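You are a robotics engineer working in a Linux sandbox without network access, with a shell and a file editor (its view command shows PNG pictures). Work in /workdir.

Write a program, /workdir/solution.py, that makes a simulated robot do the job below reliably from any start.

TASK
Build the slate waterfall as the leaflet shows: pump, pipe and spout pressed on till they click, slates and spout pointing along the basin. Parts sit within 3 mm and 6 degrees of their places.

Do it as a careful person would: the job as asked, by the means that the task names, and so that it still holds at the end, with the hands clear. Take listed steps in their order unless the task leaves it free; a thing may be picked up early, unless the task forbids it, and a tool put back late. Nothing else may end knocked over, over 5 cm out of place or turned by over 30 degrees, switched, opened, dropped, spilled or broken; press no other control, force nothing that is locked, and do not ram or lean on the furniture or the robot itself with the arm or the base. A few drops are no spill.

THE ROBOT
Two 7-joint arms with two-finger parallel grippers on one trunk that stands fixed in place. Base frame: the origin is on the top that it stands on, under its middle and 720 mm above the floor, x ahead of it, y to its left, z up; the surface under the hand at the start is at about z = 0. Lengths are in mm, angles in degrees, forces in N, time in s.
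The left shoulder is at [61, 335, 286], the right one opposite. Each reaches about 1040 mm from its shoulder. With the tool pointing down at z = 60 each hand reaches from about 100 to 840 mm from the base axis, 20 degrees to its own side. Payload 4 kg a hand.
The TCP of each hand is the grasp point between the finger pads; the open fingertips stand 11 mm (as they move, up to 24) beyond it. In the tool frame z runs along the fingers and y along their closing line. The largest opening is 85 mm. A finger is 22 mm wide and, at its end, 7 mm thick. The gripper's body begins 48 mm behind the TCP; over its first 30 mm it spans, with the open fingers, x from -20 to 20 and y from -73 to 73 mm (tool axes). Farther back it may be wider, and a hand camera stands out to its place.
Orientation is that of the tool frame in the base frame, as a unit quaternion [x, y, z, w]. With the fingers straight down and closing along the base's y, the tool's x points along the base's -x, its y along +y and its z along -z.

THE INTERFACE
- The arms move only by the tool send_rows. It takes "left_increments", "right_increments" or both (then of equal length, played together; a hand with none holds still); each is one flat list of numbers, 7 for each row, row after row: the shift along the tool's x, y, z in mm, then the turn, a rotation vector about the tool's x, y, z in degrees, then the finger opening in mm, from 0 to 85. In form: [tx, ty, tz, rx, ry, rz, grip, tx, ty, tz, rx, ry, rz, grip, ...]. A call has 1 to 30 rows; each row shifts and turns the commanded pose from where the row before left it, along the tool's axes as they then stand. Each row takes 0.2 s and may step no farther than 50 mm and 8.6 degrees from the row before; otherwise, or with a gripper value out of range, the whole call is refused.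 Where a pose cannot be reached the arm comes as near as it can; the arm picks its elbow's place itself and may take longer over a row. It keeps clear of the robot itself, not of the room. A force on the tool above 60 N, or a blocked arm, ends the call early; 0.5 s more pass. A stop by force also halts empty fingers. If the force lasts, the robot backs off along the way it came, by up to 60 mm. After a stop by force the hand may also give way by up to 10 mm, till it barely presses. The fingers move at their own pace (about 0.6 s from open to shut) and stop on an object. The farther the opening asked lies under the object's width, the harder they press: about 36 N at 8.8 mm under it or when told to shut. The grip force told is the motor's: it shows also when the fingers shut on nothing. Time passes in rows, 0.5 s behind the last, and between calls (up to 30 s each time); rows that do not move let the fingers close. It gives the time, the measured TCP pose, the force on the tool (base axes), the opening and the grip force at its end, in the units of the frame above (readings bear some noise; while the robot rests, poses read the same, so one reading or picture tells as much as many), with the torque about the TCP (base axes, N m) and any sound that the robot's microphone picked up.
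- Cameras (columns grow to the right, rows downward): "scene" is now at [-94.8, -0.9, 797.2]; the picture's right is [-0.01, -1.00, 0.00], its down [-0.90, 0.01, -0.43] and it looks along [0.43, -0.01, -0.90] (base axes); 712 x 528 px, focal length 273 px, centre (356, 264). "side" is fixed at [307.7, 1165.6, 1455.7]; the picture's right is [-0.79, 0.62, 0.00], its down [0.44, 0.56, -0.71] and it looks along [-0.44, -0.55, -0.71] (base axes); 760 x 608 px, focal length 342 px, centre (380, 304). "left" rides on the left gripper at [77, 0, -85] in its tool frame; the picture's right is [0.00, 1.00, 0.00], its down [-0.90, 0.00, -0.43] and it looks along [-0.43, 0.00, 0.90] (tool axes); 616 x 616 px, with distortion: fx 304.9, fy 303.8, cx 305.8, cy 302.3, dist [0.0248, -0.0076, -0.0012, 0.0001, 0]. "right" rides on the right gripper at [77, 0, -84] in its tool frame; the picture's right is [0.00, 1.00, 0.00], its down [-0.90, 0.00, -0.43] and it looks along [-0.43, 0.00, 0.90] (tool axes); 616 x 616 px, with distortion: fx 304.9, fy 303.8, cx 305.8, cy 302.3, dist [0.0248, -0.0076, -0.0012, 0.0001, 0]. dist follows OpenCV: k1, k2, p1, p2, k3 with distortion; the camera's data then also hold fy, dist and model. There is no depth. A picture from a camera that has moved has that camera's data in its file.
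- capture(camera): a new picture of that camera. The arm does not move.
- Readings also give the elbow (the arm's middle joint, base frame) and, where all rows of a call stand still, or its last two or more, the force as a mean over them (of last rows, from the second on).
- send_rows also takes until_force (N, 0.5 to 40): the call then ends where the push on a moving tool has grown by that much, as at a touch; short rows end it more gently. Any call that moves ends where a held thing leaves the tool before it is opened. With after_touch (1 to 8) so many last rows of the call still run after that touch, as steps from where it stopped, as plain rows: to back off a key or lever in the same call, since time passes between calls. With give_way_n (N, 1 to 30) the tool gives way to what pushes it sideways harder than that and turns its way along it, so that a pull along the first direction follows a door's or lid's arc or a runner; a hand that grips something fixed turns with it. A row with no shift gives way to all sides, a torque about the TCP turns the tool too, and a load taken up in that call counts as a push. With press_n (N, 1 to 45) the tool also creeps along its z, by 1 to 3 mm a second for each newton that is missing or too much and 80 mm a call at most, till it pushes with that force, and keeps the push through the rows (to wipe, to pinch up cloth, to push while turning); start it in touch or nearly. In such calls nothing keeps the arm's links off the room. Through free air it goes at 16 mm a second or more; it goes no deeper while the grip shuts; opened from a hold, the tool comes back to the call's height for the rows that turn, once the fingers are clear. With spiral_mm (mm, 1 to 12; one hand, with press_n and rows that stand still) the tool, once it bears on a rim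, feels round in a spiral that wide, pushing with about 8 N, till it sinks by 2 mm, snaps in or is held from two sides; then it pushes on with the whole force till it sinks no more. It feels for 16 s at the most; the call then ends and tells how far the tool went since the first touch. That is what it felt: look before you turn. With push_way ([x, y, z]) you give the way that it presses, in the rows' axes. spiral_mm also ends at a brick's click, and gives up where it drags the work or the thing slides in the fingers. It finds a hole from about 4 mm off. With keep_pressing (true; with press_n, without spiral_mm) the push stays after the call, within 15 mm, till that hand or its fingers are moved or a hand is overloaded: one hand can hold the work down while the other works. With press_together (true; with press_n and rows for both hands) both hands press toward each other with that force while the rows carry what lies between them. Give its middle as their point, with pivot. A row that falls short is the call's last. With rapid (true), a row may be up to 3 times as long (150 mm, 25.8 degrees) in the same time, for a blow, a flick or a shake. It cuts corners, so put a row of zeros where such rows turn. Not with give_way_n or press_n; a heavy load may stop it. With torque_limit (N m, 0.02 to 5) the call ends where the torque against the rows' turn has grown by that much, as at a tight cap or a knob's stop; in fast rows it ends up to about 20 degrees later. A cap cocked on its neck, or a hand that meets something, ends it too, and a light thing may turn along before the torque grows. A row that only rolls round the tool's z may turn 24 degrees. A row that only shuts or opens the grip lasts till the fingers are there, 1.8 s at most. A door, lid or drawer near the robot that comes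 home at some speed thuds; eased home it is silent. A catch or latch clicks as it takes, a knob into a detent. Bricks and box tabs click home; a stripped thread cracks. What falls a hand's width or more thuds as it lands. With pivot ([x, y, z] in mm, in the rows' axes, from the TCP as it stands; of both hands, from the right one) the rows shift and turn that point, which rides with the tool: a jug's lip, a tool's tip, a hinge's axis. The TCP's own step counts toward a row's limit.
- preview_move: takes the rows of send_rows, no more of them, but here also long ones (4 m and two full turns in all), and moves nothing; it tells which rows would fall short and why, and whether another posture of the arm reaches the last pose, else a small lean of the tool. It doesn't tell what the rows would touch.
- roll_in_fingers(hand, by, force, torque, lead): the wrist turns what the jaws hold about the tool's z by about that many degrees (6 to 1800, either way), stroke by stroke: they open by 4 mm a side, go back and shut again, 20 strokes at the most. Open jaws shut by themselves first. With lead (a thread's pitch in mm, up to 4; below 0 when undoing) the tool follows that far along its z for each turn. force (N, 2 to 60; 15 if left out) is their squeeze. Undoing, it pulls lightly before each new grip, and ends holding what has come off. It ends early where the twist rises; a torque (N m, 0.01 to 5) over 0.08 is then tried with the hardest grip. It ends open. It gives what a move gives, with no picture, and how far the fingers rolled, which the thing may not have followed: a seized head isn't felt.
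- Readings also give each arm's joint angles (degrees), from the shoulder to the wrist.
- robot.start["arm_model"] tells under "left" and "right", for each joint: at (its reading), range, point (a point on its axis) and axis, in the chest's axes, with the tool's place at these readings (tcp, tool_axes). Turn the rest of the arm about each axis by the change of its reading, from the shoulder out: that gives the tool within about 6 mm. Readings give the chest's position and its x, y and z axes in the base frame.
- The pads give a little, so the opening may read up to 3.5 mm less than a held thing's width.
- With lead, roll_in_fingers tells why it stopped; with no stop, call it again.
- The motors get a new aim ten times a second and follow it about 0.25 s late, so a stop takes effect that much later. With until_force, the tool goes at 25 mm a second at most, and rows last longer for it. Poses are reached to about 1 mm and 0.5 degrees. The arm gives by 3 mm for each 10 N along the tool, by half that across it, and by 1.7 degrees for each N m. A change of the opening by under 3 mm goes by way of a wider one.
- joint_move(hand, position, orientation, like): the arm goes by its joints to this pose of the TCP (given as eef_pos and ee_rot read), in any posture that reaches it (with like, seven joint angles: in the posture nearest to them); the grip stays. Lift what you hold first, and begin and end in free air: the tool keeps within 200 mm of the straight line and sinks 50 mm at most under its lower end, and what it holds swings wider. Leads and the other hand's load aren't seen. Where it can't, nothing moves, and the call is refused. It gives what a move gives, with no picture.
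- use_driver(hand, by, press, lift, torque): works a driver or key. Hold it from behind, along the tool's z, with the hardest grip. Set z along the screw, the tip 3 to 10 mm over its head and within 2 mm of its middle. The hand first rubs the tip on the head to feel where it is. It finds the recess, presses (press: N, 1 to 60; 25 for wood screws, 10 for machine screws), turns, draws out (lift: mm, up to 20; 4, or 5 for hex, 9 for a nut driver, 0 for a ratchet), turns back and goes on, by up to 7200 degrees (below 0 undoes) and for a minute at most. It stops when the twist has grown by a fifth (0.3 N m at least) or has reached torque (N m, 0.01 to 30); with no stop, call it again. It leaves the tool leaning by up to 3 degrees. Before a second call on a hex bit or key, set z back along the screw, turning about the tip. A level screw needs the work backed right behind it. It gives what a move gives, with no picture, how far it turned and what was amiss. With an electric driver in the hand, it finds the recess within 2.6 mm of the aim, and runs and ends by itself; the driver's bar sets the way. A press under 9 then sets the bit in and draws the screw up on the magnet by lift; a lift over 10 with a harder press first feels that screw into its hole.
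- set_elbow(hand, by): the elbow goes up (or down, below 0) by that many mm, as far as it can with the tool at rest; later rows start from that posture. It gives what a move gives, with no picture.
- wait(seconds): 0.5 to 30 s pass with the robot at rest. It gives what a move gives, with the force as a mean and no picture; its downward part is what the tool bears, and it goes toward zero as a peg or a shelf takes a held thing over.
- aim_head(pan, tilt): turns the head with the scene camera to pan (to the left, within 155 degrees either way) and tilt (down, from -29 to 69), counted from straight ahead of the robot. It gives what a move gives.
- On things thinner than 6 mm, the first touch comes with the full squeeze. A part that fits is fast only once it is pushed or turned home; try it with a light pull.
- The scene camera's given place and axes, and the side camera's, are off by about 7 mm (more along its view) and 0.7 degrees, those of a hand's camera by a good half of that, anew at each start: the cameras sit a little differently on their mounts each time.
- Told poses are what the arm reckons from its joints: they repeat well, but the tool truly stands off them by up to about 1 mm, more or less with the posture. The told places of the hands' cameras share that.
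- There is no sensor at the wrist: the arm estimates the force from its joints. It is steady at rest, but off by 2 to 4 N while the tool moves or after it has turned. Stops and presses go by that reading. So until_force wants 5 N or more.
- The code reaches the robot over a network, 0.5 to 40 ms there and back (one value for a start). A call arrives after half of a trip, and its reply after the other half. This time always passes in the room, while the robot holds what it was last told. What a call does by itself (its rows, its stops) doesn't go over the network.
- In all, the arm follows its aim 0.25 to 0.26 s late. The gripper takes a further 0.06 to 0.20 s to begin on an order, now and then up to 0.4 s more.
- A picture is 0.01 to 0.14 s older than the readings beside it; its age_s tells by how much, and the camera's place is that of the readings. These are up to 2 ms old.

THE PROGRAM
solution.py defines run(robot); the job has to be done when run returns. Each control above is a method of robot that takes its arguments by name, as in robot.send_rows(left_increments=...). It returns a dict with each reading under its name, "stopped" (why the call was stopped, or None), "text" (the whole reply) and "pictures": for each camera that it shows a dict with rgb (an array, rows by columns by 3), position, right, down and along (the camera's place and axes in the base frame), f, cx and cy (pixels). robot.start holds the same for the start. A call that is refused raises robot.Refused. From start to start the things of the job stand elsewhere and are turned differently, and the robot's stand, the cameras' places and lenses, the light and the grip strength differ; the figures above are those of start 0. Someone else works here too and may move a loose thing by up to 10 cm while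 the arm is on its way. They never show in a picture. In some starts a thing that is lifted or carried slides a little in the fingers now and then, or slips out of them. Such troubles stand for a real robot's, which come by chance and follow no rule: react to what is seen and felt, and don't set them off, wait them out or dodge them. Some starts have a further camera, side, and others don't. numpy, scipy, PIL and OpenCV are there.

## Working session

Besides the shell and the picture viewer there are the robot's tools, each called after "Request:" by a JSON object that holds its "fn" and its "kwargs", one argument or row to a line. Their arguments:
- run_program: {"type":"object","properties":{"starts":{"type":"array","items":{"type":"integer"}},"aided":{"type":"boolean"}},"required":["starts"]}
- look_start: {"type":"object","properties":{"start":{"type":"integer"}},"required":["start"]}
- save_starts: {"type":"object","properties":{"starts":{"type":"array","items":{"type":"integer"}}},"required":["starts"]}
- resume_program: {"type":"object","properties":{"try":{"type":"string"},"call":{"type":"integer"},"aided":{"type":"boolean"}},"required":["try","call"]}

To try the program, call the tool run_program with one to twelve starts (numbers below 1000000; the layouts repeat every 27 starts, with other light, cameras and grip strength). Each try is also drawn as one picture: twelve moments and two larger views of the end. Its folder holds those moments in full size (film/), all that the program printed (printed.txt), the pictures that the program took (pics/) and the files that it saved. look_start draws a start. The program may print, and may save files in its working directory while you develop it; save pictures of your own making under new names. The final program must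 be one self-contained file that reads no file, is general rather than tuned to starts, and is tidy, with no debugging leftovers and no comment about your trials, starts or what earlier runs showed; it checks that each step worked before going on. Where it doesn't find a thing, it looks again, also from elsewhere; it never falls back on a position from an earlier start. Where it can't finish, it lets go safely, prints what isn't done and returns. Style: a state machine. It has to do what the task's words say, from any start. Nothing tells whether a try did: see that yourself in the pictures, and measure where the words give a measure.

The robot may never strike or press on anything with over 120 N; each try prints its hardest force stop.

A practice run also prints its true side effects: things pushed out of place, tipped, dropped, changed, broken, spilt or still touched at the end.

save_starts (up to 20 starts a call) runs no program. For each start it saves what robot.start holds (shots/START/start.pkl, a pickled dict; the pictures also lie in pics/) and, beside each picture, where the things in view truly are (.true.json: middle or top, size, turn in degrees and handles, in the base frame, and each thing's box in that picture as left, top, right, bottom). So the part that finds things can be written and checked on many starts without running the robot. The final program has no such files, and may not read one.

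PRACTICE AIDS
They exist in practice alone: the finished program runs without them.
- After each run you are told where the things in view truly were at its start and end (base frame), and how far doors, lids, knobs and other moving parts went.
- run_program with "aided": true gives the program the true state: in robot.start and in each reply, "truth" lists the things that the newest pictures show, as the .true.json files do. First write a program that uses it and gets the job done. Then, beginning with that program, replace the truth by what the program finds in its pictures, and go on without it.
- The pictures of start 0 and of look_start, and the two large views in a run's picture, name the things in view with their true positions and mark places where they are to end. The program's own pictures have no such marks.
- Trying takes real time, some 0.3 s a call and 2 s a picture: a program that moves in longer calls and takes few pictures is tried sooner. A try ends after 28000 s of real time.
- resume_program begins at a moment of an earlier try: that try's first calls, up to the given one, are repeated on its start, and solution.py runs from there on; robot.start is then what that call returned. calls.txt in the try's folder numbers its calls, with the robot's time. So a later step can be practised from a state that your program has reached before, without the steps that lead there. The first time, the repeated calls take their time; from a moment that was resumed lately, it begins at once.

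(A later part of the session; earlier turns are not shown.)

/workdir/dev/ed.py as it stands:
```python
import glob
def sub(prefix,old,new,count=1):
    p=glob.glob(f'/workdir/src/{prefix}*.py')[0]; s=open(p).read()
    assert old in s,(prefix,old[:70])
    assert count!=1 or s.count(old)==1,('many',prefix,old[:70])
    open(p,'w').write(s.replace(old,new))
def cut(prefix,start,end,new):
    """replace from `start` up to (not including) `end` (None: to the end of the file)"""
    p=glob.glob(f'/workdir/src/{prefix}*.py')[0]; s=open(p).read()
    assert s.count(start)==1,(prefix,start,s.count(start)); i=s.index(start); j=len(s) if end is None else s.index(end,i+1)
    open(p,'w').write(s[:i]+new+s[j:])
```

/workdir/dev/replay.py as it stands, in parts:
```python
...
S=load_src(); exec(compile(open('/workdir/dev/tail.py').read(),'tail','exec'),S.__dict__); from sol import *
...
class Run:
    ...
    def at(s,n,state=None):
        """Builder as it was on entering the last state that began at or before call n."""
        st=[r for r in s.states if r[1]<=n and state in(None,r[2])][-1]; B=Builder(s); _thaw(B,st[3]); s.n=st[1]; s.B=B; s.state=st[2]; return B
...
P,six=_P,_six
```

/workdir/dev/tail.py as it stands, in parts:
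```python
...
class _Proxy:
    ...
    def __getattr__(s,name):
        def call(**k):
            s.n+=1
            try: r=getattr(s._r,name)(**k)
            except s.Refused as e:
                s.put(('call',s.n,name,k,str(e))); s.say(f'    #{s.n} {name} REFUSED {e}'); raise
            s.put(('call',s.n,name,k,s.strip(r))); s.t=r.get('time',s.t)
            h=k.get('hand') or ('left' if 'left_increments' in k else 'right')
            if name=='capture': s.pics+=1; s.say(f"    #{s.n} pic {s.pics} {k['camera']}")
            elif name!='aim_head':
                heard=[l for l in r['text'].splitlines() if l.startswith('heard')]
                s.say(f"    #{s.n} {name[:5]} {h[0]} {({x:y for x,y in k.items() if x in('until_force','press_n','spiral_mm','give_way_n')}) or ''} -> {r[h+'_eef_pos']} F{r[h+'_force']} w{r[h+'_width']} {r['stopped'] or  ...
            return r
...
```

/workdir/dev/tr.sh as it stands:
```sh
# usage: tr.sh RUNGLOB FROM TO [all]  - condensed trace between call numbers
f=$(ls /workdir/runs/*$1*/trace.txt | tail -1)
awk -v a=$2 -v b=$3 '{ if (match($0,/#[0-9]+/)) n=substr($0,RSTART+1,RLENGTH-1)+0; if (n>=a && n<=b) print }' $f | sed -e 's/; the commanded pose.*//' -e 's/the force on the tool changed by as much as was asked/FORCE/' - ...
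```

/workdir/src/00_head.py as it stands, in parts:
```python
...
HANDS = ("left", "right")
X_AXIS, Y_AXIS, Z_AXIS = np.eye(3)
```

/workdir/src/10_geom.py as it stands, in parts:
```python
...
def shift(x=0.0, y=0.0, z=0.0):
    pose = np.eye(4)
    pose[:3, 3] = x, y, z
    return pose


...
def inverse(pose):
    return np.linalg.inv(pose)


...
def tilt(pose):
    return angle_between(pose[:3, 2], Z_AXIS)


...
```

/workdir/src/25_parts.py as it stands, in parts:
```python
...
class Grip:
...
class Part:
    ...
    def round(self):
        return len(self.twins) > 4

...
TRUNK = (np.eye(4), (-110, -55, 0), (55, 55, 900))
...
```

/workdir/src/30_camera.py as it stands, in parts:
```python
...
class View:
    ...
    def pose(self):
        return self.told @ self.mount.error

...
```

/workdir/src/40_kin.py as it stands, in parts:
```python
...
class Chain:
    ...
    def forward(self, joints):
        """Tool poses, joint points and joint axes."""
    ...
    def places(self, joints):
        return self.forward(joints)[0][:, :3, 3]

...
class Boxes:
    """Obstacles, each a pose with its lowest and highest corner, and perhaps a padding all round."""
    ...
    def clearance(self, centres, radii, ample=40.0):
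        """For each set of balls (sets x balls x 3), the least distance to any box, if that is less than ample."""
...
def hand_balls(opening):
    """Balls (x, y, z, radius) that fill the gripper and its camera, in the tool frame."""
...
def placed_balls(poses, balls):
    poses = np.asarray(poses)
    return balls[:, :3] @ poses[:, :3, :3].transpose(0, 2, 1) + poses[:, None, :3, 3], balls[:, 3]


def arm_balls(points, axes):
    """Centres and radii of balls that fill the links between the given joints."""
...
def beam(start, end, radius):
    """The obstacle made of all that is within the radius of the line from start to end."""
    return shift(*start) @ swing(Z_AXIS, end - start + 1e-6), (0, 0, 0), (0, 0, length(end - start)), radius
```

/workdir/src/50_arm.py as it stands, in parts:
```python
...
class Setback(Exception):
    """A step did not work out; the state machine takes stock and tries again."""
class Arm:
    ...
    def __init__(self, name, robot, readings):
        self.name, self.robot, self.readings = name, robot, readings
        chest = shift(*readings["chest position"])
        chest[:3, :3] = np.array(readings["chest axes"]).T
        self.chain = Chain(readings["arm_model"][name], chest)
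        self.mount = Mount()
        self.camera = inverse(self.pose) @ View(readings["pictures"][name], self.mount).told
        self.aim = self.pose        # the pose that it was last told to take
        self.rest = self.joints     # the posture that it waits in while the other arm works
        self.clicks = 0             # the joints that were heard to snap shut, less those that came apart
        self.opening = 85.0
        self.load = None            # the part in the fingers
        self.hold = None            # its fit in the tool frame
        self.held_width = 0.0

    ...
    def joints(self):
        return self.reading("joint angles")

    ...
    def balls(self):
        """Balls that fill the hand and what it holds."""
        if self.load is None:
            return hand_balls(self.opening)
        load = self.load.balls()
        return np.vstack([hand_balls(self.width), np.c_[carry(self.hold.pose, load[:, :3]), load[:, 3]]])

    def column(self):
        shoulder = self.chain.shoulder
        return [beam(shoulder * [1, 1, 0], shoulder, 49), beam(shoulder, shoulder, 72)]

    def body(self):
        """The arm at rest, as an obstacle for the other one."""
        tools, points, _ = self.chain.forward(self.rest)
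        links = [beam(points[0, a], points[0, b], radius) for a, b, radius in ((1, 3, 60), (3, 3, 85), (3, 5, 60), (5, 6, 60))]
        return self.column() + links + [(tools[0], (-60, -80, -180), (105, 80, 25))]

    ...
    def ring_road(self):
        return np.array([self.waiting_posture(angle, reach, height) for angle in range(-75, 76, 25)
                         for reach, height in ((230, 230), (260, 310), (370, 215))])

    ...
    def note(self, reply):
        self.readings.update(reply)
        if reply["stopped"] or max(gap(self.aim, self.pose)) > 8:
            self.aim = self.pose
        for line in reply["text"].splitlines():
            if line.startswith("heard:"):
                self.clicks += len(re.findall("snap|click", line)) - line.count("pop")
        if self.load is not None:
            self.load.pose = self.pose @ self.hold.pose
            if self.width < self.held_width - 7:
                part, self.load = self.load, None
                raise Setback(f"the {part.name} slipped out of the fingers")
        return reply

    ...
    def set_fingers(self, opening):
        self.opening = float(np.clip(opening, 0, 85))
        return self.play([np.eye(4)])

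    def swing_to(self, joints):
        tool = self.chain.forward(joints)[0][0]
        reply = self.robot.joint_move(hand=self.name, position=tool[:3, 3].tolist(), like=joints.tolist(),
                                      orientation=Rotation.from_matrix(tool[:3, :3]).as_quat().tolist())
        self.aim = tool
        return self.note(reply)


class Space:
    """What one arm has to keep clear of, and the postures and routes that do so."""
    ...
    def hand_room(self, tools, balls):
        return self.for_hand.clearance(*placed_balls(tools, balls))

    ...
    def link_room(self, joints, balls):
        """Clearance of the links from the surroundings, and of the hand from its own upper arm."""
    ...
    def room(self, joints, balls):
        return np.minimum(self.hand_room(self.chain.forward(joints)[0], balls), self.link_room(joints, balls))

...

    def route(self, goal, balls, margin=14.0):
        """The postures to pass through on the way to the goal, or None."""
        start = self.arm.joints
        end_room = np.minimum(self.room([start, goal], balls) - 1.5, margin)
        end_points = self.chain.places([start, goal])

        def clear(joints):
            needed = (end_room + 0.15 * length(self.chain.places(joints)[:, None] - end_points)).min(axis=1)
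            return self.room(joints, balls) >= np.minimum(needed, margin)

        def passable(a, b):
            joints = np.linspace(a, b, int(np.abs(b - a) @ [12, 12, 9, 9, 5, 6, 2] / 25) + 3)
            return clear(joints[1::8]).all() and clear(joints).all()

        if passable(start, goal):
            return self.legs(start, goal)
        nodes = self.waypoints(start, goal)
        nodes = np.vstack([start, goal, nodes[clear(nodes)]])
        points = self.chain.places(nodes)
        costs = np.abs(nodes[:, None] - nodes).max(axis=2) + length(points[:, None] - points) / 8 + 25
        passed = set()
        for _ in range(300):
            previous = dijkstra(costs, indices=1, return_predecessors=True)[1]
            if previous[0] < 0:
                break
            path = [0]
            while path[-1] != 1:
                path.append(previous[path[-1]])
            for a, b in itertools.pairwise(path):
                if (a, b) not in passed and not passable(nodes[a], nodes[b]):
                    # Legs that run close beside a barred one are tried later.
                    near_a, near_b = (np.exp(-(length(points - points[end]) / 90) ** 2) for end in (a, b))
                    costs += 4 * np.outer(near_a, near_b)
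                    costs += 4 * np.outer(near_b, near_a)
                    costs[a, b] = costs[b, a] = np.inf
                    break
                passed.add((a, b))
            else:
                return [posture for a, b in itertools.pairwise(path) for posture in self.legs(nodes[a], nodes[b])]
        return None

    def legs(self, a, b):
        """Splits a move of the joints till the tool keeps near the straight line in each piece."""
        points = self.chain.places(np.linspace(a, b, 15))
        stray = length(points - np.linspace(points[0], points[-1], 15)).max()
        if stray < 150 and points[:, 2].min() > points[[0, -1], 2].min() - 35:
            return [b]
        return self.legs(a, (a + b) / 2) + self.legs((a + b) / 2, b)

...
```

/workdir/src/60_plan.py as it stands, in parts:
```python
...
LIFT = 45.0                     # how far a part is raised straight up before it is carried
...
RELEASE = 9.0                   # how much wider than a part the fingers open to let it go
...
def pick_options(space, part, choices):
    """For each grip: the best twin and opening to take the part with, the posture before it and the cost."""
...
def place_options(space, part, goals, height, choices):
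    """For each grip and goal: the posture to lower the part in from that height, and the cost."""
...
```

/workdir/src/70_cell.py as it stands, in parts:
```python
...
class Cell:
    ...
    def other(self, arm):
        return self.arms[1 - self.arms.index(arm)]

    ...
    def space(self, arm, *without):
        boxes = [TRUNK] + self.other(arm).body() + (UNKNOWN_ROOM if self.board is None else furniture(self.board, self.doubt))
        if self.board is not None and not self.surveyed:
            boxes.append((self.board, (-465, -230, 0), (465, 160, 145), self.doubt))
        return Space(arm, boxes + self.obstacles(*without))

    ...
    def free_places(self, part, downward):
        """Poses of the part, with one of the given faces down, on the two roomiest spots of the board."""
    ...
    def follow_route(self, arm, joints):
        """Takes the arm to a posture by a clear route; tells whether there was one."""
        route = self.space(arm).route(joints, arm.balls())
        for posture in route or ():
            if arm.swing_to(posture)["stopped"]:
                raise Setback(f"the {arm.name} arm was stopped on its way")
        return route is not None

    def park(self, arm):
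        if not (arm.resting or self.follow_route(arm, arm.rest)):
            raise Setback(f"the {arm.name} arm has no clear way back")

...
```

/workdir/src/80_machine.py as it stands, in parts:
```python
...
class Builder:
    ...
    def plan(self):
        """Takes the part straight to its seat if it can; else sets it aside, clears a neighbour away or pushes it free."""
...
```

```bash
cd /workdir/dev; bash tr.sh 011_start68 119 140 all | cut -c1-250; echo ...; bash tr.sh 011_start68 240 250 all| cut -c1-250; echo ...; bash tr.sh 011_start68 334 345 all| cut -c1-250; grep -h held ../runs/011*/trace.txt | awk '{gsub(/[\[\],]/,""); m=0; for(i=4;i<=9;i++) if ($i>m||-$i>m) m=($i>0?$i:-$i); if (m>1.5||$2<0.45) print}'
```

```text
#119 s l  -> [283.5,418.5,177.6] F[0.6,-0.5,-0.4] w32.4  
#120 s l UF12 -> [273.5,415.7,117.4] F[-1.8,0.3,0.4] w32.4  
#121 s l  -> [273.5,415.7,117.5] F[-1.7,0.2,0.7] w13.7  
#122 s l  -> [273.2,415.4,163.0] F[-2.6,0.7,-1.2] w13.7  
CARRY pipe #122 t=263
#123 pic 38 left
  held 0.75 moved [0.1,0.2,0.2,-0.1,-0.0,0.1]
#124 joint l  -> [277.8,316.5,210.9] F[-0.1,0.9,1.1] w0.0  ['heard: thud']
!! CARRY: the pipe slipped out of the fingers
RECOVER pipe #124 t=266
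CHOOSE pipe #124 t=266
LOCATE pipe #124 t=266
#125 joint l  -> [277.6,316.6,210.8] F[-0.6,0.1,0.8] w0.0 stopped: the held thing left the tool
!! LOCATE: the left arm was stopped on its way
RECOVER pipe #125 t=267
CHOOSE pipe #125 t=267
LOCATE pipe #125 t=267
#126 joint l  -> [207.1,349.1,205.6] F[-1.4,1.9,-0.6] w0.0  
#127 joint l  -> [287.1,384.5,206.0] F[0.9,2.6,-1.1] w0.0  
#128 pic 39 left
#129 joint l  -> [218.3,402.5,179.2] F[0.1,1.0,-0.2] w0.0  
#130 pic 40 left
  sighting pipe 0.81 [283.0,331.1,7.5] yaw -27.7 tilt 0.0
PLAN pipe #130 t=274
  plan pipe left aside 0 cost 0.2 w 14 open 32.0 tool [1.2,0.7,107.6] yaw 30.0 tilt 170.0
PICK pipe #130 t=274
#131 s l  -> [218.3,402.5,179.2] F[-0.6,1.2,-0.1] w32.0  
#132 joint l  -> [289.1,402.7,254.4] F[-2.2,1.9,-0.5] w32.0  
#133 joint l  -> [294.6,331.2,177.7] F[-1.4,1.8,-0.8] w32.0  
#134 pic 41 left
#135 s l  -> [295.6,331.4,177.8] F[-1.2,1.7,-0.9] w32.0  
#136 s l UF12 -> [284.3,331.3,117.1] F[0.9,-1.3,2.1] w32.0  
#137 s l  -> [284.2,331.4,118.1] F[0.6,-1.6,2.1] w13.7  
#138 s l  -> [284.2,331.2,162.9] F[-0.9,-1.1,-0.4] w13.7  
CARRY pipe #138 t=289
#139 pic 42 left
  held 0.93 moved [0.1,0.1,0.3,-0.1,-0.0,0.2]
#140 joint l  -> [341.4,259.7,215.6] F[-0.3,-1.6,-0.8] w13.7  
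...
#240 pic 75 right
#241 s r  -> [347.1,-194.1,75.4] F[-0.7,2.5,0.6] w68.0  
#242 s r UF12 -> [346.2,-186.9,35.4] F[-0.2,-2.2,-0.9] w68.0  
#243 s r  -> [346.9,-187.1,35.1] F[-0.3,-2.2,-0.1] w50.0  
#244 s r  -> [347.1,-186.9,81.0] F[-0.6,-3.0,-3.9] w50.0  
CARRY medium slate #244 t=477
#245 pic 76 right
  held 0.84 moved [-0.4,-0.2,0.1,-0.0,0.0,0.0]
#246 joint r  -> [315.0,-75.3,174.3] F[-0.4,-3.6,0.2] w0.0 stopped: the held thing left the tool
!! CARRY: the medium slate slipped out of the fingers
RECOVER medium slate #246 t=480
CHOOSE medium slate #246 t=480
LOCATE medium slate #246 t=480
#247 joint r  -> [314.4,-146.5,249.7] F[1.1,-2.1,0.3] w0.0  
#248 joint r  -> [377.3,-1.5,149.6] F[2.0,-5.1,2.6] w0.0  
#249 pic 77 right
#250 joint r  -> [413.3,-67.8,149.9] F[1.8,-4.2,0.4] w0.0  
...
#334 pic 105 left
#335 s l  -> [279.4,-409.4,72.0] F[-2.1,-1.9,0.5] w28.4  
#336 s l UF12 -> [285.0,-422.9,31.1] F[0.5,0.8,-1.1] w28.4  
#337 s l  -> [284.9,-423.1,31.5] F[0.0,0.3,-1.1] w22.0  
#338 s l  -> [284.6,-422.8,76.2] F[0.3,1.5,-1.5] w0.0  
!! PICK: the spout slipped out of the fingers
RECOVER spout #338 t=653
CHOOSE spout #338 t=653
LOCATE spout #338 t=653
#339 joint l  -> [284.6,-422.9,75.7] F[0.3,1.4,-1.4] w0.0 stopped: the held thing left the tool
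!! LOCATE: the left arm was stopped on its way
RECOVER spout #339 t=654
CHOOSE spout #339 t=654
LOCATE spout #339 t=654
#340 joint l  -> [299.5,51.6,215.0] F[1.8,1.8,-0.4] w0.0  
#341 joint l  -> [269.4,237.8,230.1] F[1.9,-0.2,-0.7] w0.0  
#342 joint l  -> [245.3,518.2,268.6] F[1.4,1.2,-0.8] w0.0  
#343 joint l  -> [-61.9,597.7,310.1] F[1.8,-0.1,-1.2] w0.0  
#344 joint r  -> [62.9,-552.0,245.3] F[-1.1,0.6,-0.9] w59.0  
#345 joint r  -> [340.3,-361.3,95.3] F[1.3,-2.9,3.7] w59.0  
      held 0.88 moved -2.5 -0.5 -1.8 0.0 -0.1 -0.4
    #125 joint l  -> 277.6 316.6 210.8 F-0.6 0.1 0.8 w0.0 stopped (left hand): the held thing left the tool; the commanded pose is now the measured one 
    #246 joint r  -> 315.0 -75.3 174.3 F-0.4 -3.6 0.2 w0.0 stopped (right hand): the held thing left the tool; the commanded pose is now the measured one 
      held 0.84 moved 0.0 0.0 6.4 -0.1 -0.4 1.2
    #339 joint l  -> 284.6 -422.9 75.7 F0.3 1.4 -1.4 w0.0 stopped (left hand): the held thing left the tool; the commanded pose is now the measured one 
      held 0.42 moved -0.1 0.1 -0.1 -0.0 -0.0 0.0
      held 0.91 moved 0.1 0.0 4.4 0.0 0.7 -0.0
```

```bash
cd /workdir/dev; bash tr.sh 011_start61 40 162 | cut -c1-170 | grep -v "^#" | tail -n +8; bash tr.sh 011_start61 150 161 all | cut -c1-170; echo; bash tr.sh 011_start57 80 89 all | cut -c1-170 | head -16; echo; bash tr.sh 011_start63 52 70 all | cut -c1-170; echo;  bash tr.sh 011_start77 50 75 all | cut -c1-170
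```

```text
  sighting second fern 0.15 [322.7,-399.7,56.0] yaw -11.5 tilt 70.9
  sighting second fern 0.00 None
  sighting second fern 0.00 None
  sighting second fern 0.05 [333.0,-538.9,67.6] yaw 6.2 tilt 97.7
  sighting second fern 0.00 None
  sighting second fern 0.52 [321.3,-409.7,15.9] yaw -107.2 tilt 41.2
  sighting second fern 0.61 [321.1,-408.9,8.1] yaw 55.8 tilt 43.7
CHOOSE basin #80 t=237
LOCATE pump #80 t=237
  sighting pump 0.64 [191.4,353.3,5.8] yaw -117.5 tilt 25.5
PLAN pump #87 t=255
  plan pump right aside 1 cost 3.4 w 46 open 64.0 tool [0.0,8.0,31.8] yaw 90.0 tilt 150.0
PICK pump #87 t=255
SET_DOWN pump #98 t=287
  held 0.88 moved [-2.5,-0.5,-1.8,0.0,-0.1,-0.4]
CHOOSE pump #106 t=299
LOCATE pump #106 t=299
  sighting pump 0.76 [247.8,-76.2,10.9] yaw -89.4 tilt 0.0
PLAN pump #110 t=303
  plan pump right aside 0 cost 0.4 w 34 open 52.0 tool [0.0,0.0,35.5] yaw 180.0 tilt 180.0
PICK pump #110 t=303
CARRY pump #117 t=316
AIM pump #120 t=320
  basin True [346.2,109.6,13.1] yaw -90.0 tilt 0.0
  goal-seat [-0.0,0.0,0.0,0.0,0.0,0.0]
LOWER pump #125 t=323
  left -0.3
PRESS pump #131 t=330
RELEASE pump #132 t=332
VERIFY pump #134 t=335
  basin True [346.1,109.8,11.5] yaw -90.5 tilt 0.0
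  in place pump True [0.8,0.0,-1.8,0.1,0.1,0.3]
CHOOSE pump #138 t=340
LOCATE filter block #138 t=340
  sighting filter block 0.80 [175.2,92.6,11.1] yaw 106.3 tilt 89.8
PLAN filter block #148 t=366
  plan filter block right aside 48 cost 6.0 w 36 open 54.0 tool [18.0,-0.0,-3.2] yaw 180.0 tilt 80.0
PICK filter block #148 t=366
SET_DOWN filter block #160 t=401
  held 0.67 moved [-0.5,-0.0,-0.7,-0.0,-0.0,0.2]
!! SET_DOWN: there is no place to put the filter block down
RECOVER filter block #161 t=401
SET_DOWN filter block #161 t=401
!! SET_DOWN: there is no place to put the filter block down
RECOVER filter block #162 t=401
SET_DOWN filter block #162 t=401
#150 joint l  -> [200.8,188.0,183.1] F[-1.6,-4.0,1.5] w85.2  
#151 joint l  -> [266.8,477.6,240.1] F[-0.6,-2.6,0.1] w85.2  
#152 joint l  -> [-60.1,597.7,310.5] F[-0.1,-2.3,-0.2] w85.2  
#153 joint r  -> [306.8,-513.7,223.6] F[-1.7,-0.9,-1.3] w54.0  
#154 joint r  -> [286.3,-136.7,142.3] F[-0.6,-0.5,-2.3] w54.0  
#155 joint r  -> [183.3,99.1,68.2] F[-0.7,-1.0,-1.9] w54.0  
#156 pic 47 right
#157 s r  -> [179.8,98.2,68.3] F[-0.9,0.1,-1.8] w54.0  
#158 s r UF12 -> [174.3,93.9,29.5] F[0.0,0.1,0.3] w54.0  
#159 s r  -> [175.4,94.0,29.6] F[0.2,0.2,0.2] w36.0  
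#160 s r  -> [175.3,94.0,74.9] F[0.2,-0.3,-1.6] w36.0  
SET_DOWN filter block #160 t=401
#161 pic 48 right
  held 0.67 moved [-0.5,-0.0,-0.7,-0.0,-0.0,0.2]
!! SET_DOWN: there is no place to put the filter block down
RECOVER filter block #161 t=401
SET_DOWN filter block #161 t=401

#80 s r UF12 -> [365.2,169.8,71.3] F[1.0,-1.1,-0.5] w33.8  
#81 pic 27 right
  held 0.79 moved [-0.0,-0.0,-0.0,-0.0,-0.0,-0.0]
#82 s r  -> [365.1,169.9,63.5] F[1.9,-1.2,-0.3] w33.8  
#83 s r UF12 -> [365.3,169.4,51.5] F[-3.3,-2.5,4.4] w33.8  ['heard: snap']
PRESS pump #83 t=228
RELEASE pump #83 t=228
#84 s r  -> [365.5,169.3,51.5] F[0.1,0.4,0.2] w43.2  
#85 s r  -> [365.2,184.3,92.6] F[-2.3,1.0,-1.5] w43.2  
VERIFY pump #85 t=231
#86 joint r  -> [366.2,150.8,168.0] F[-0.5,-0.2,1.2] w43.2  
#87 pic 28 right
#88 joint r  -> [408.5,103.0,144.4] F[-0.3,2.2,1.0] w43.2  
#89 pic 29 right
  basin True [346.7,109.9,10.3] yaw -90.1 tilt 0.0
  in place pump True [0.1,-0.2,-0.3,0.0,0.1,0.4]

#52 joint l  -> [267.5,405.1,220.0] F[-2.1,-1.3,-0.6] w85.2  
#53 joint l  -> [274.7,456.6,128.4] F[-1.2,-0.8,-0.6] w85.2  
#54 pic 19 left
  sighting pump 0.60 [224.1,444.6,9.5] yaw 72.2 tilt 0.0
PLAN pump #54 t=150
  plan pump right aside 1 cost 7.1 w 34 open 52.0 tool [-13.5,0.0,27.8] yaw -0.0 tilt 120.0
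PICK pump #54 t=150
#55 s r  -> [-57.9,-595.4,309.5] F[-0.9,2.2,1.4] w52.0  
#56 joint l  -> [204.7,456.5,298.8] F[0.2,-0.5,-0.9] w85.2  
#57 joint l  -> [-61.4,598.8,310.5] F[0.4,-0.4,0.4] w85.2  
#58 joint r  -> [212.2,-508.3,230.2] F[-0.1,2.5,2.7] w52.0  
#59 joint r  -> [510.5,-287.7,176.7] F[-0.7,1.9,4.0] w52.0  
#60 joint r  -> [467.8,95.5,146.9] F[0.2,4.5,3.1] w52.0  
#61 joint r  -> [207.2,394.5,59.0] F[0.3,5.0,3.5] w52.0  
#62 pic 20 right
#63 s r  -> [207.7,395.5,59.6] F[0.7,4.4,3.1] w52.0  
#64 s r UF12 -> [219.6,433.9,36.1] F[1.3,0.2,0.6] w52.0  
#65 s r  -> [219.6,433.8,36.4] F[0.7,1.0,1.1] w34.0  
#66 s r  -> [219.2,434.3,81.1] F[2.3,0.5,-1.1] w34.0  
SET_DOWN pump #66 t=183
#67 pic 21 right
  held 0.73 moved [-0.2,-0.3,-0.2,0.0,-0.0,-0.2]
#68 joint r  -> [219.7,363.9,116.5] F[1.8,0.4,-0.4] w34.0  
#69 joint r  -> [219.9,364.0,201.1] F[-0.2,1.3,0.8] w34.0  
#70 joint_move REFUSED it found no way there; nothing moved
!! SET_DOWN: it found no way there; nothing moved
RECOVER pump #70 t=187
SET_DOWN pump #70 t=187

#50 joint l  -> [181.0,329.4,94.5] F[1.9,0.0,-0.6] w85.2  
#51 pic 19 left
  sighting pump 0.59 [189.6,419.2,5.7] yaw 105.6 tilt 20.0
PLAN pump #51 t=153
  plan pump right aside 1 cost 6.4 w 34 open 52.0 tool [-11.9,0.0,30.0] yaw -0.0 tilt 130.0
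PICK pump #51 t=153
#52 s r  -> [-65.8,-596.7,310.5] F[-1.7,-0.3,-0.7] w52.1  
#53 joint l  -> [55.2,509.5,291.6] F[3.3,-1.1,-2.2] w85.2  
#54 joint l  -> [-62.0,598.0,309.7] F[2.7,1.1,-1.4] w85.2  
#55 joint r  -> [244.8,-516.8,269.8] F[-3.2,-1.7,-0.6] w52.1  
#56 joint r  -> [265.0,-237.1,229.6] F[-1.1,-0.6,-0.1] w52.1  
#57 joint r  -> [409.4,56.7,158.9] F[-3.9,-2.0,-1.2] w52.1  
#58 joint r  -> [182.5,369.1,60.7] F[-2.2,-2.0,-2.1] w52.1  
#59 pic 20 right
#60 s r  -> [183.9,367.5,60.7] F[-1.5,-3.0,-1.0] w52.3  
#61 s r UF12 -> [184.0,388.4,45.0] F[-0.9,0.5,-0.5] w52.1  
#62 s r  -> [184.0,388.3,45.1] F[-0.7,0.2,-1.4] w52.1  
#63 s r  -> [183.3,366.8,60.6] F[0.1,0.8,-1.2] w52.3  
!! PICK: the fingers did not get to the pump
RECOVER pump #63 t=185
CHOOSE pump #63 t=185
LOCATE pump #63 t=185
#64 joint r  -> [404.4,56.9,157.8] F[-1.0,0.8,0.2] w52.1  
#65 joint r  -> [264.6,-237.5,230.3] F[-1.5,1.9,1.4] w52.1  
#66 joint r  -> [244.6,-517.3,268.8] F[-0.4,3.5,1.5] w52.1  
#67 joint r  -> [-66.7,-596.5,310.1] F[0.9,2.0,1.4] w52.1  
#68 joint l  -> [231.7,379.8,222.0] F[3.0,0.6,-1.9] w85.2  
#69 joint l  -> [218.9,353.0,110.9] F[1.2,-1.1,-1.7] w85.2  
#70 pic 21 left
#71 joint l  -> [181.8,328.5,95.5] F[3.7,-0.6,-0.8] w85.2  
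#72 pic 22 left
  sighting pump 0.66 [189.3,419.5,5.8] yaw 105.5 tilt 20.3
PLAN pump #72 t=208
  plan pump right aside 1 cost 6.7 w 8 open 26.0 tool [-8.0,-8.0,54.7] yaw -135.0 tilt 150.0
PICK pump #72 t=208
#73 s r  -> [-66.2,-596.9,310.1] F[0.5,1.6,0.7] w25.9  
#74 joint l  -> [55.0,509.4,292.2] F[2.1,-1.4,-3.3] w85.2  
#75 joint l  -> [-61.5,597.8,309.9] F[3.3,0.6,-1.1] w85.2  
```

```bash
cd /workdir/dev; bash tr.sh 011_start61 0 82 all | cut -c1-130 | grep -vE "^#[0-9]* pic"; cat > q9.py <<'E'
from replay import *
R=Run('011_start77'); print(R.calls[61][4]['text'][-900:]); print(R.calls[60][4]['right_joint angles'],np.round(R.calls[58][3]['like']))
a=R.at(50).cell.arms[1]; print(a.chain.low,a.chain.high)
R=Run('011_start63'); print(R.calls[69][4]['right_joint angles'],np.round(R.calls[70][3]['like']),np.round(R.calls[70][3]['position']))
R=Run('011_start57'); B=R.at(89); a=B.cell.arms[1]; sp=B.cell.space(a); print(a.joints,np.round(R.calls[88][3]['like']),sp.link_room([a.joints],a.balls()),sp.hand_room([a.pose],a.balls()))
E
python3 q9.py
```

```text
CLEAR_VIEW basin #0 t=0
#1 s l  -> [297.7,133.4,369.4] F[1.1,1.4,-0.3] w85.2  
#2 s r  -> [324.3,-170.5,369.2] F[2.2,1.2,-1.3] w85.2  
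#3 joint l  -> [250.0,240.3,291.1] F[-1.4,-2.2,1.1] w85.2  
#4 joint l  -> [282.0,335.1,219.6] F[-0.6,-2.4,1.8] w85.2  
#5 joint r  -> [255.0,-260.0,291.4] F[-0.4,1.5,-2.5] w85.2  
#6 joint r  -> [280.9,-335.7,219.8] F[-2.2,2.2,-1.8] w85.2  
FIND_BENCH basin #6 t=20
SURVEY basin #7 t=20
#8 joint r  -> [-61.6,-598.2,309.7] F[1.0,0.1,-1.8] w85.2  
#9 joint l  -> [320.1,141.3,242.3] F[-0.5,-0.2,1.3] w85.2  
#11 joint l  -> [320.7,146.3,241.1] F[2.0,-2.0,1.6] w85.2  
#13 joint l  -> [315.8,142.7,240.9] F[0.0,-0.3,-1.6] w85.2  
#15 joint l  -> [316.6,67.6,240.7] F[-1.3,1.3,-2.5] w85.2  
#17 joint l  -> [322.6,216.7,293.6] F[0.8,-1.3,1.0] w85.2  
#19 joint l  -> [276.6,419.3,293.9] F[-1.0,-2.0,2.2] w85.2  
#21 joint l  -> [-60.4,598.2,310.6] F[-1.1,-1.5,2.7] w85.2  
#22 joint r  -> [291.7,-478.8,310.5] F[-2.7,-0.1,-2.6] w85.2  
#23 joint r  -> [228.5,-136.1,310.3] F[-1.4,-0.8,-3.1] w85.2  
#24 joint r  -> [321.6,66.6,242.7] F[-3.6,-0.4,-1.2] w85.2  
#26 joint r  -> [316.1,68.1,242.5] F[-0.3,-0.6,-0.8] w85.2  
#28 joint r  -> [319.7,61.5,241.9] F[-2.4,0.7,-4.3] w85.2  
#30 joint r  -> [268.8,8.8,337.5] F[-1.4,2.1,-2.9] w85.2  
#31 joint r  -> [293.0,41.0,229.2] F[1.5,-0.1,2.0] w85.2  
#33 joint r  -> [324.5,-136.6,295.3] F[0.7,0.5,-2.6] w85.2  
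#35 joint r  -> [276.8,-351.3,295.2] F[-1.2,1.4,-2.9] w85.2  
  sighting pump 0.55 [193.1,354.6,5.9] yaw 63.2 tilt 26.0
  sighting filter block 0.58 [175.7,94.6,11.9] yaw 79.4 tilt 90.4
  sighting pipe 0.48 [270.8,414.9,9.4] yaw 123.1 tilt 0.0
  sighting grate 0.63 [402.7,343.4,11.7] yaw -90.1 tilt 0.0
  sighting long slate 0.56 [242.8,-307.0,20.1] yaw 169.5 tilt 7.6
  sighting medium slate 0.67 [346.1,-159.7,10.4] yaw -90.0 tilt 0.0
  sighting short slate 0.66 [430.2,-161.2,13.2] yaw -90.0 tilt 0.0
  sighting spout 0.60 [423.1,-311.0,14.8] yaw -22.5 tilt 0.0
  sighting first fern 0.55 [423.7,-99.4,10.2] yaw -45.8 tilt 0.0
  sighting second fern 0.55 [423.7,-99.4,10.2] yaw -45.8 tilt 0.0
  sighting pump 0.55 [193.1,354.6,5.9] yaw 63.2 tilt 26.0
#37 joint r  -> [-60.9,-597.9,309.7] F[-0.2,0.3,-1.6] w85.2  
#38 joint l  -> [151.1,420.7,272.8] F[1.6,-2.3,1.9] w85.2  
#40 joint l  -> [235.1,357.5,277.4] F[-0.5,-2.3,1.8] w85.2  
  sighting pump 0.62 [191.3,353.1,6.3] yaw -117.2 tilt 24.7
  sighting pipe 0.48 [270.8,414.9,9.4] yaw 123.1 tilt 0.0
#42 joint l  -> [235.1,426.9,237.6] F[-0.1,-3.0,4.1] w85.2  
#43 joint l  -> [267.5,414.2,219.7] F[-1.1,-2.1,3.4] w85.2  
#45 joint l  -> [230.1,426.3,213.9] F[0.9,-2.5,1.5] w85.2  
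  sighting pipe 0.91 [272.4,414.5,10.0] yaw -99.6 tilt 0.0
  sighting long slate 0.56 [242.8,-307.0,20.1] yaw 169.5 tilt 7.6
#47 joint l  -> [127.6,493.8,254.0] F[0.8,-1.2,1.2] w85.2  
#48 joint l  -> [-60.3,597.9,309.8] F[0.6,1.2,0.8] w85.2  
#49 joint r  -> [205.8,-358.9,236.1] F[-2.3,-0.6,-3.4] w85.2  
#51 joint r  -> [258.9,-293.1,236.2] F[-3.6,-0.3,-2.8] w85.2  
  sighting long slate 0.71 [242.6,-307.3,17.1] yaw 169.4 tilt 7.3
  sighting first fern 0.55 [423.7,-99.4,10.2] yaw -45.8 tilt 0.0
#53 joint r  -> [413.0,-86.9,243.5] F[-1.8,-0.6,-1.1] w85.2  
#55 joint r  -> [379.0,-200.5,208.8] F[-2.0,1.9,-1.2] w85.2  
  sighting first fern 0.50 [423.4,-98.0,8.2] yaw -49.3 tilt 0.0
  sighting second fern 0.15 [322.7,-399.7,56.0] yaw -11.5 tilt 70.9
#57 joint r  -> [242.8,-384.7,264.2] F[0.8,2.0,-3.1] w85.2  
#58 joint r  -> [-61.0,-597.8,309.5] F[0.1,0.2,-0.9] w85.2  
#59 joint l  -> [246.6,518.2,268.9] F[-0.4,-1.7,0.5] w85.2  
#60 joint l  -> [270.8,237.8,230.0] F[-0.1,-0.4,1.8] w85.2  
#61 joint l  -> [311.2,58.3,256.0] F[-1.3,-1.2,1.6] w85.2  
  sighting second fern 0.00 None
#63 joint l  -> [270.1,188.9,255.7] F[0.4,-2.2,1.4] w85.2  
  sighting second fern 0.00 None
#65 joint l  -> [269.9,507.5,282.2] F[0.3,-1.6,2.2] w85.2  
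#66 joint l  -> [-60.0,597.6,310.0] F[1.5,-0.8,1.2] w85.2  
#67 joint r  -> [211.3,-341.8,270.2] F[-2.4,-0.4,-2.5] w85.2  
#68 joint r  -> [307.8,-155.3,257.0] F[-1.1,-0.2,-1.4] w85.2  
  sighting second fern 0.05 [333.0,-538.9,67.6] yaw 6.2 tilt 97.7
#70 joint r  -> [211.0,-341.6,270.2] F[-0.6,1.6,-2.4] w85.2  
#71 joint r  -> [-61.5,-597.9,309.8] F[1.3,0.7,-1.8] w85.2  
#72 joint l  -> [270.4,438.4,255.9] F[-0.1,-1.0,2.8] w85.2  
  sighting second fern 0.00 None
#74 joint l  -> [-60.6,597.7,310.2] F[0.7,-1.3,0.8] w85.2  
#75 joint r  -> [272.5,-402.1,256.7] F[-3.3,-0.8,-2.6] w85.2  
  sighting second fern 0.52 [321.3,-409.7,15.9] yaw -107.2 tilt 41.2
#77 joint r  -> [308.9,-512.9,153.1] F[-2.4,0.7,-2.7] w85.2  
#79 joint r  -> [253.1,-509.5,131.4] F[-1.0,2.2,-3.3] w85.2  
  sighting second fern 0.61 [321.1,-408.9,8.1] yaw 55.8 tilt 43.7
CHOOSE basin #80 t=237
LOCATE pump #80 t=237
#81 joint r  -> [124.9,-539.6,210.1] F[-0.4,1.1,-2.6] w85.2  
#82 joint r  -> [-61.4,-598.0,310.2] F[-0.1,0.2,-2.5] w85.2  
t_eef_pos: [-61.6, 598.2, 310.0]
left_ee_rot: [0.539, 0.842, 0.0, -0.001]
left_force: [2.4, 0.1, -2.8]
left_wrist_torque: [-0.12, 0.5, 0.39]
left_width: 85.2
left_finger_force: 0.1
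left_joint angles: [-95.8, -1.7, 18.3, 107.7, 0.7, 73.8, -0.9]
left_elbow: [55.1, 319.0, 705.9]
right_eef_pos: [184.0, 388.4, 45.0]
right_ee_rot: [0.483, 0.754, 0.377, -0.237]
right_force: [-0.9, 0.5, -0.5]
right_wrist_torque: [-0.04, 0.06, -0.27]
right_width: 52.1
right_finger_force: 0.2
right_joint angles: [73.9, 57.0, -2.2, 97.7, 22.2, -28.2, 15.6]
right_elbow: [162.9, 7.1, 515.0]
right hand out of reach, approached as far as the arm can: row 6 (row 6: the arm would meet the robot's body; short by 4.0 mm and 0.0 degrees)
right joints allow a turn about the tool's z of: [0.0, -10.0]
chest position: [-0.1, 0.1, 285.7]
chest axes: [[1.0, 0.0, 0.0], [0.0, 1.0, 0.0], [0.0, 0.0, 1.0]]
head pan, tilt: [-8.2, 65.0]
[73.4, 53.8, -1.9, 102.3, 22.4, -29.8, 15.9] [ 75.  54.  -0. 102.  24. -30.  13.]
[-172. -123. -172.    5. -172. -114. -172.] [172. 123. 172. 142. 172. 114. 172.]
[58.8, 44.0, -32.2, 105.0, -36.9, -34.5, 46.1] [-11.  27. -49. 135. -66.  19. 118.] [270.  -5. 170.]
[ 42.2  53.8  -1.7  55.5 -13.6  87.3  49.1] [ 43.  54.  -0.  56. -15.  87.  50.] [23.74] [40.]
```

```bash
cd /workdir/dev; cat > q9.py <<'E'
from replay import *
def rooms(cell,a,J,balls):
    J=np.atleast_2d(J); out={}
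    for nm,b in (('trunk',[TRUNK]),('other',cell.other(a).body()),('own',a.column())):
        b=Boxes(b); tools,pts,ax=a.chain.forward(J); out[nm]=(b.clearance(*placed_balls(tools,balls),200).min().round(),b.clearance(*arm_balls(pts,ax),200).min().round())
    return {k:np.array(v) for k,v in out.items()},Space(a,[(shift(z=9999),(0,0,0),(1,1,1))]).link_room(J,balls).min()
R=Run('011_start77'); B=R.at(55); a=B.cell.arms[1]; print(rooms(B.cell,a,R.calls[61][4]['right_joint angles'],hand_balls(52)))
R=Run('011_start63'); B=R.at(67); a=B.cell.arms[1]; print(rooms(B.cell,a,np.linspace(R.calls[69][4]['right_joint angles'],R.calls[70][3]['like'],30),hand_balls(34)))
# least clearances that were allowed
best={}
for name in ('011_start77','011_start63','011_start54','011_start68','011_start61','011_start57'):
    R=Run(name); B=R.at(60); prev={}
    for n,r in R.calls.items():
        if isinstance(r[4],dict) and r[2]!='capture':
            if 'out of reach' in r[4]['text']: print(name,n,[l for l in r[4]['text'].splitlines() if 'out of reach' in l][0][55:200])
            h=r[3].get('hand') or ('left' if 'left_increments' in r[3] else 'right'); a=B.cell.arms[HANDS.index(h)]; j=r[4][h+'_joint angles']
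            if h in prev and n>25:
                o,own=rooms(B.cell,a,np.linspace(prev[h],j,15),hand_balls(min(85,round(r[4][h+'_width']))))
                for k,v in o.items(): best[k]=np.minimum(best.get(k,999),v)
            prev[h]=j
    print(name,best)
R=Run('011_start57'); B=R.at(89); a=B.cell.arms[1]; sp=B.cell.space(a); print(a.rest,sp.room([a.rest],a.balls()),sp.room(a.ring_road,a.balls()))
for p in B.cell.kit: print(p.name,P(p.pose))
E
python3 q9.py
```

```text
({'trunk': array([200.,  23.]), 'other': array([11., 45.]), 'own': array([200., -37.])}, np.float64(40.0))
({'trunk': array([153.,  46.]), 'other': array([14., 36.]), 'own': array([200., -44.])}, np.float64(40.0))
011_start77 61 an: row 6 (row 6: the arm would meet the robot's body; short by 4.0 mm and 0.0 degrees)
011_start77 {'trunk': array([29., 13.]), 'other': array([10., 29.]), 'own': array([ 22., -43.])}
011_start63 {'trunk': array([29., 13.]), 'other': array([ 9., 29.]), 'own': array([ 22., -44.])}
011_start54 {'trunk': array([29., 12.]), 'other': array([-100.,  -75.]), 'own': array([ 22., -45.])}
011_start68 {'trunk': array([29., 12.]), 'other': array([-100.,  -75.]), 'own': array([ 22., -45.])}
011_start61 {'trunk': array([29.,  3.]), 'other': array([-100.,  -75.]), 'own': array([ 15., -45.])}
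011_start57 {'trunk': array([29.,  3.]), 'other': array([-100.,  -75.]), 'own': array([ 15., -45.])}
[-114.43   -1.17   -0.    107.25    0.     73.92   -0.55] [40.] [ 25.72  10.65  30.08  40.    40.    40.    40.    40.     0.71  40.    40.   -21.53  40.    40.    40.    40.    40.    10.24  40.    40.   -27.93]
pump [364.6, 164.8, 18.0] yaw -89.7 tilt 0.1
filter block [207.9, 416.1, 26.0] yaw 126.1 tilt 0.0
pipe [271.6, 415.7, 9.0] yaw 140.4 tilt 0.0
grate [402.3, 346.2, 9.0] yaw -90.6 tilt 0.0
long slate [262.0, -159.9, 9.0] yaw -90.3 tilt 0.0
medium slate [346.0, -159.7, 9.0] yaw -90.2 tilt 0.0
short slate [424.5, -214.4, 9.0] yaw 61.4 tilt 0.0
spout [370.4, -428.9, -1.0] yaw 9.2 tilt 0.0
first fern [428.6, -75.9, 9.0] yaw -79.1 tilt 0.0
second fern [339.8, -287.0, 9.0] yaw 155.5 tilt 0.0
```

```bash
cd /workdir/dev; cat > q9.py <<'E'
from replay import *
R=Run('011_start57'); B=R.at(89); a=B.cell.arms[1]; sp=B.cell.space(a); print(P(B.cell.board),B.cell.doubt,B.cell.surveyed)
r=a.ring_road; print(np.c_[a.chain.places(r).round(),sp.hand_room(a.chain.forward(r)[0],a.balls()),sp.link_room(r,a.balls())].round())
for k in (0,2,3,6): print(sp.room(np.linspace(a.joints,r[k],12),a.balls()).round())
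for k in (9,12,15): print(sp.room(np.linspace(r[k],r[k+3],12),a.balls()).round())
t=time.time(); print(sp.route(a.rest,a.balls()),time.time()-t)
E
python3 q9.py
```

```text
[346.3, 25.6, 9.0] yaw -90.1 tilt 0.0 0.0 True
[[ 121. -113.  230.   29.   26.]
 [ 129.  -84.  310.   11.   15.]
 [ 158.   22.  215.   34.   30.]
 [ 210. -159.  230.   40.   40.]
 [ 229. -136.  310.   40.   40.]
 [ 300.  -52.  215.   40.   40.]
 [ 270. -238.  230.   40.   40.]
 [ 298. -225.  310.   40.   40.]
 [ 397. -179.  215.   40.    1.]
 [ 292. -335.  230.   40.   40.]
 [ 322. -335.  310.   40.   40.]
 [ 432. -335.  215.   40.  -22.]
 [ 270. -432.  230.   40.   40.]
 [ 298. -445.  310.   40.   40.]
 [ 397. -491.  215.   40.   40.]
 [ 210. -511.  230.   40.   40.]
 [ 229. -534.  310.   40.   40.]
 [ 300. -619.  215.   10.   40.]
 [ 121. -557.  230.   40.   40.]
 [ 129. -586.  310.   40.   40.]
 [ 158. -693.  215.  -28.   40.]]
[24. 14. 11. 16. 27. 40. 40. 40. 40. 37. 19. 26.]
[24. 21. 23. 28. 38. 40. 40. 40. 40. 40. 40. 30.]
[24. 10.  1. -7. -9. -1.  7. 30. 40. 40. 40. 40.]
[ 24.   6. -13. -19. -32. -31. -27. -20.  -4.  26.  40.  40.]
[40. 40. 40. 40. 40. 40. 40. 40. 40. 40. 40. 40.]
[40. 40. 40. 40. 40. 40. 40. 40. 40. 40. 40. 40.]
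[40. 40. 40. 40. 40. 40. 40. 40. 40. 40. 40. 40.]
None 1.2573046684265137
```

```bash
cd /workdir/dev; cat > q9.py <<'E'
from replay import *
import inspect,textwrap
src=open('/workdir/src/50_arm.py').read(); base=textwrap.dedent(src[src.index('    def route('):src.index('    def legs(')])
cases=[]
for name in ('011_start57','011_start54','011_start77'):
    R=Run(name)
    for st in R.states:
        if st[2] in('CHOOSE','PLAN','VERIFY'):
            B=R.at(st[1],st[2])
            for a in B.cell.arms:
                if not a.resting: cases.append((B.cell.space(a),a))
print(len(cases))
count=[0]; d0=S.dijkstra
def dj(*a,**k): count[0]+=1; return d0(*a,**k)
S.dijkstra=dj
for nm,reps in dict(plain=[],grow=[('4 * np.outer','(4 + _ / 4) * np.outer')],
   road=[('passed = set()','passed = set(); road=np.array([np.abs(self.arm.ring_road[:,:6]-n[:6]).max(axis=1).min()<1e-6 for n in nodes]); '),('near_a, near_b = (np.exp','near_a, near_b = (~road*np.exp')],
   both=[('4 * np.outer','(4 + _ / 4) * np.outer'),('passed = set()','passed = set(); road=np.array([np.abs(self.arm.ring_road[:,:6]-n[:6]).max(axis=1).min()<1e-6 for n in nodes]); '),('near_a, near_b = (np.exp','near_a, near_b = (~road*np.exp')]).items():
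    s=base.replace('range(300)','range(3000)')
    for x,y in reps: assert x in s; s=s.replace(x,y)
    exec(s,S.__dict__); out=[]; L=[]; t=time.time()
    for sp,a in cases:
        count[0]=0; r=S.route(sp,a.rest,a.balls()); out.append(count[0] if r else 9999); L.append(len(r or []))
    print(nm,sorted(out)[::-1][:10],np.mean(L),round(time.time()-t))
E
python3 q9.py
```

```text
84
plain [321, 321, 321, 321, 321, 321, 321, 321, 321, 266] 2.642857142857143 21
grow [123, 123, 123, 123, 123, 123, 123, 123, 123, 123] 2.6666666666666665 12
road [258, 249, 247, 247, 247, 247, 247, 247, 247, 247] 2.642857142857143 17
both [191, 190, 173, 173, 173, 173, 173, 173, 173, 173] 2.642857142857143 16
```

```bash
cd /workdir/dev; cat > e1.py <<'E'
from ed import *
sub('50','for _ in range(300):','for failures in range(600):')
sub('50','''                    costs += 4 * np.outer(near_a, near_b)
                    costs += 4 * np.outer(near_b, near_a)
''','''                    costs += (4 + failures / 4) * (np.outer(near_a, near_b) + np.outer(near_b, near_a))
''')
sub('50','''            return clear(joints[1::8]).all() and clear(joints).all()
''','''            refused = any(np.abs(joints - middle).max(axis=1).min() < 10 for middle in self.arm.refusals)
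            return not refused and clear(joints[1::8]).all() and clear(joints).all()
''')
sub('50','''        self.clicks = 0 ''','''        self.refusals = []          # the postures halfway along the moves that the robot would not make
        self.clicks = 0 ''')
sub('50','return [beam(shoulder * [1, 1, 0], shoulder, 49), beam(shoulder, shoulder, 72)]','return [beam(shoulder * [1, 1, 0], shoulder, 49 + margin), beam(shoulder, shoulder, 72 + margin)]')
sub('50','def column(self):','def column(self, margin=0):')
sub('50','return self.column() + links','return self.column(12) + links')
cut('70','        route = self.space(arm).route(joints, arm.balls())','    def park','''        arm.refusals = []
        while len(arm.refusals) < 12 and (route := self.space(arm).route(joints, arm.balls())):
            try:
                for posture in route:
                    if arm.swing_to(posture)["stopped"]:
                        raise Setback(f"the {arm.name} arm was stopped on its way")
                return True
            except self.robot.Refused:
                arm.refusals.append((arm.joints + posture) / 2)
        return False

''')
sub('50','''                part, self.load = self.load, None
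''','''                part, self.load = self.load, None
                self.set_fingers(self.held_width + RELEASE)
''')
E
python3 e1.py; cat > q9.py <<'E'
from replay import *
R=Run('011_start61'); B=R.at(148,'PLAN'); cell=B.cell; p=B.part; print(p.pose)
t=time.time(); B.plan(); T=B.transfer; print(len(B.aside),T.arm.name,T.cost,T.width,P(T.tool),P(p.pose@T.tool),time.time()-t)
G=[g for g in p.possible_grips if 180-tilt(g.tool)<75]; pl=cell.free_places(p,[-Z_AXIS])
for a in cell.arms:
    sp=cell.space(a,p); tw,op,j,c=pick_options(sp,p,G); ok=[g for g,x in zip(G,c) if np.isfinite(x)]
    print(a.name,len(G),len(ok),[(g.width,round(180-tilt(g.tool)),float(round(x,1))) for g,x in zip(G,c) if np.isfinite(x)][:6], place_options(sp,p,pl,LIFT,ok)[1].min(axis=1)[:6] if ok else '')
B=R.at(160,'SET_DOWN'); a=B.arm; cell=B.cell; grip=Grip(inverse(a.hold.pose),a.width,0,True)
(j,),(c,)=place_options(cell.space(a),a.load,B.aside,LIFT,[grip]); print(np.sort(c)[:8],[bool(cell.space(a).route(j[i],a.balls())) for i in np.argsort(c)[:3]],cell.space(a).room([a.joints],a.balls()))
E
python3 q9.py
```

```text
[[ -0.    -0.58  -0.82 175.22]
 [  0.01   0.82  -0.58  92.63]
 [  1.    -0.01   0.    11.1 ]
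 [  0.     0.     0.     1.  ]]
48 right 5.980312426558569 36 [18.0, -0.0, -3.2] yaw 180.0 tilt 80.0 [177.8, 94.6, 29.1] yaw 35.3 tilt 169.8 5.998962879180908
left 210 12 [(36, 60, 7.1), (36, 70, 5.9), (36, 70, 5.4), (36, 60, 7.3), (36, 70, 7.2), (36, 70, 6.7)] [inf inf inf inf inf inf]
right 210 12 [(36, 60, 6.1), (36, 70, 5.2), (36, 70, 4.6), (36, 60, 6.6), (36, 70, 6.5), (36, 70, 5.9)] [inf inf inf inf inf inf]
[inf inf inf inf inf inf inf inf] [True, True, True] [19.54]
```

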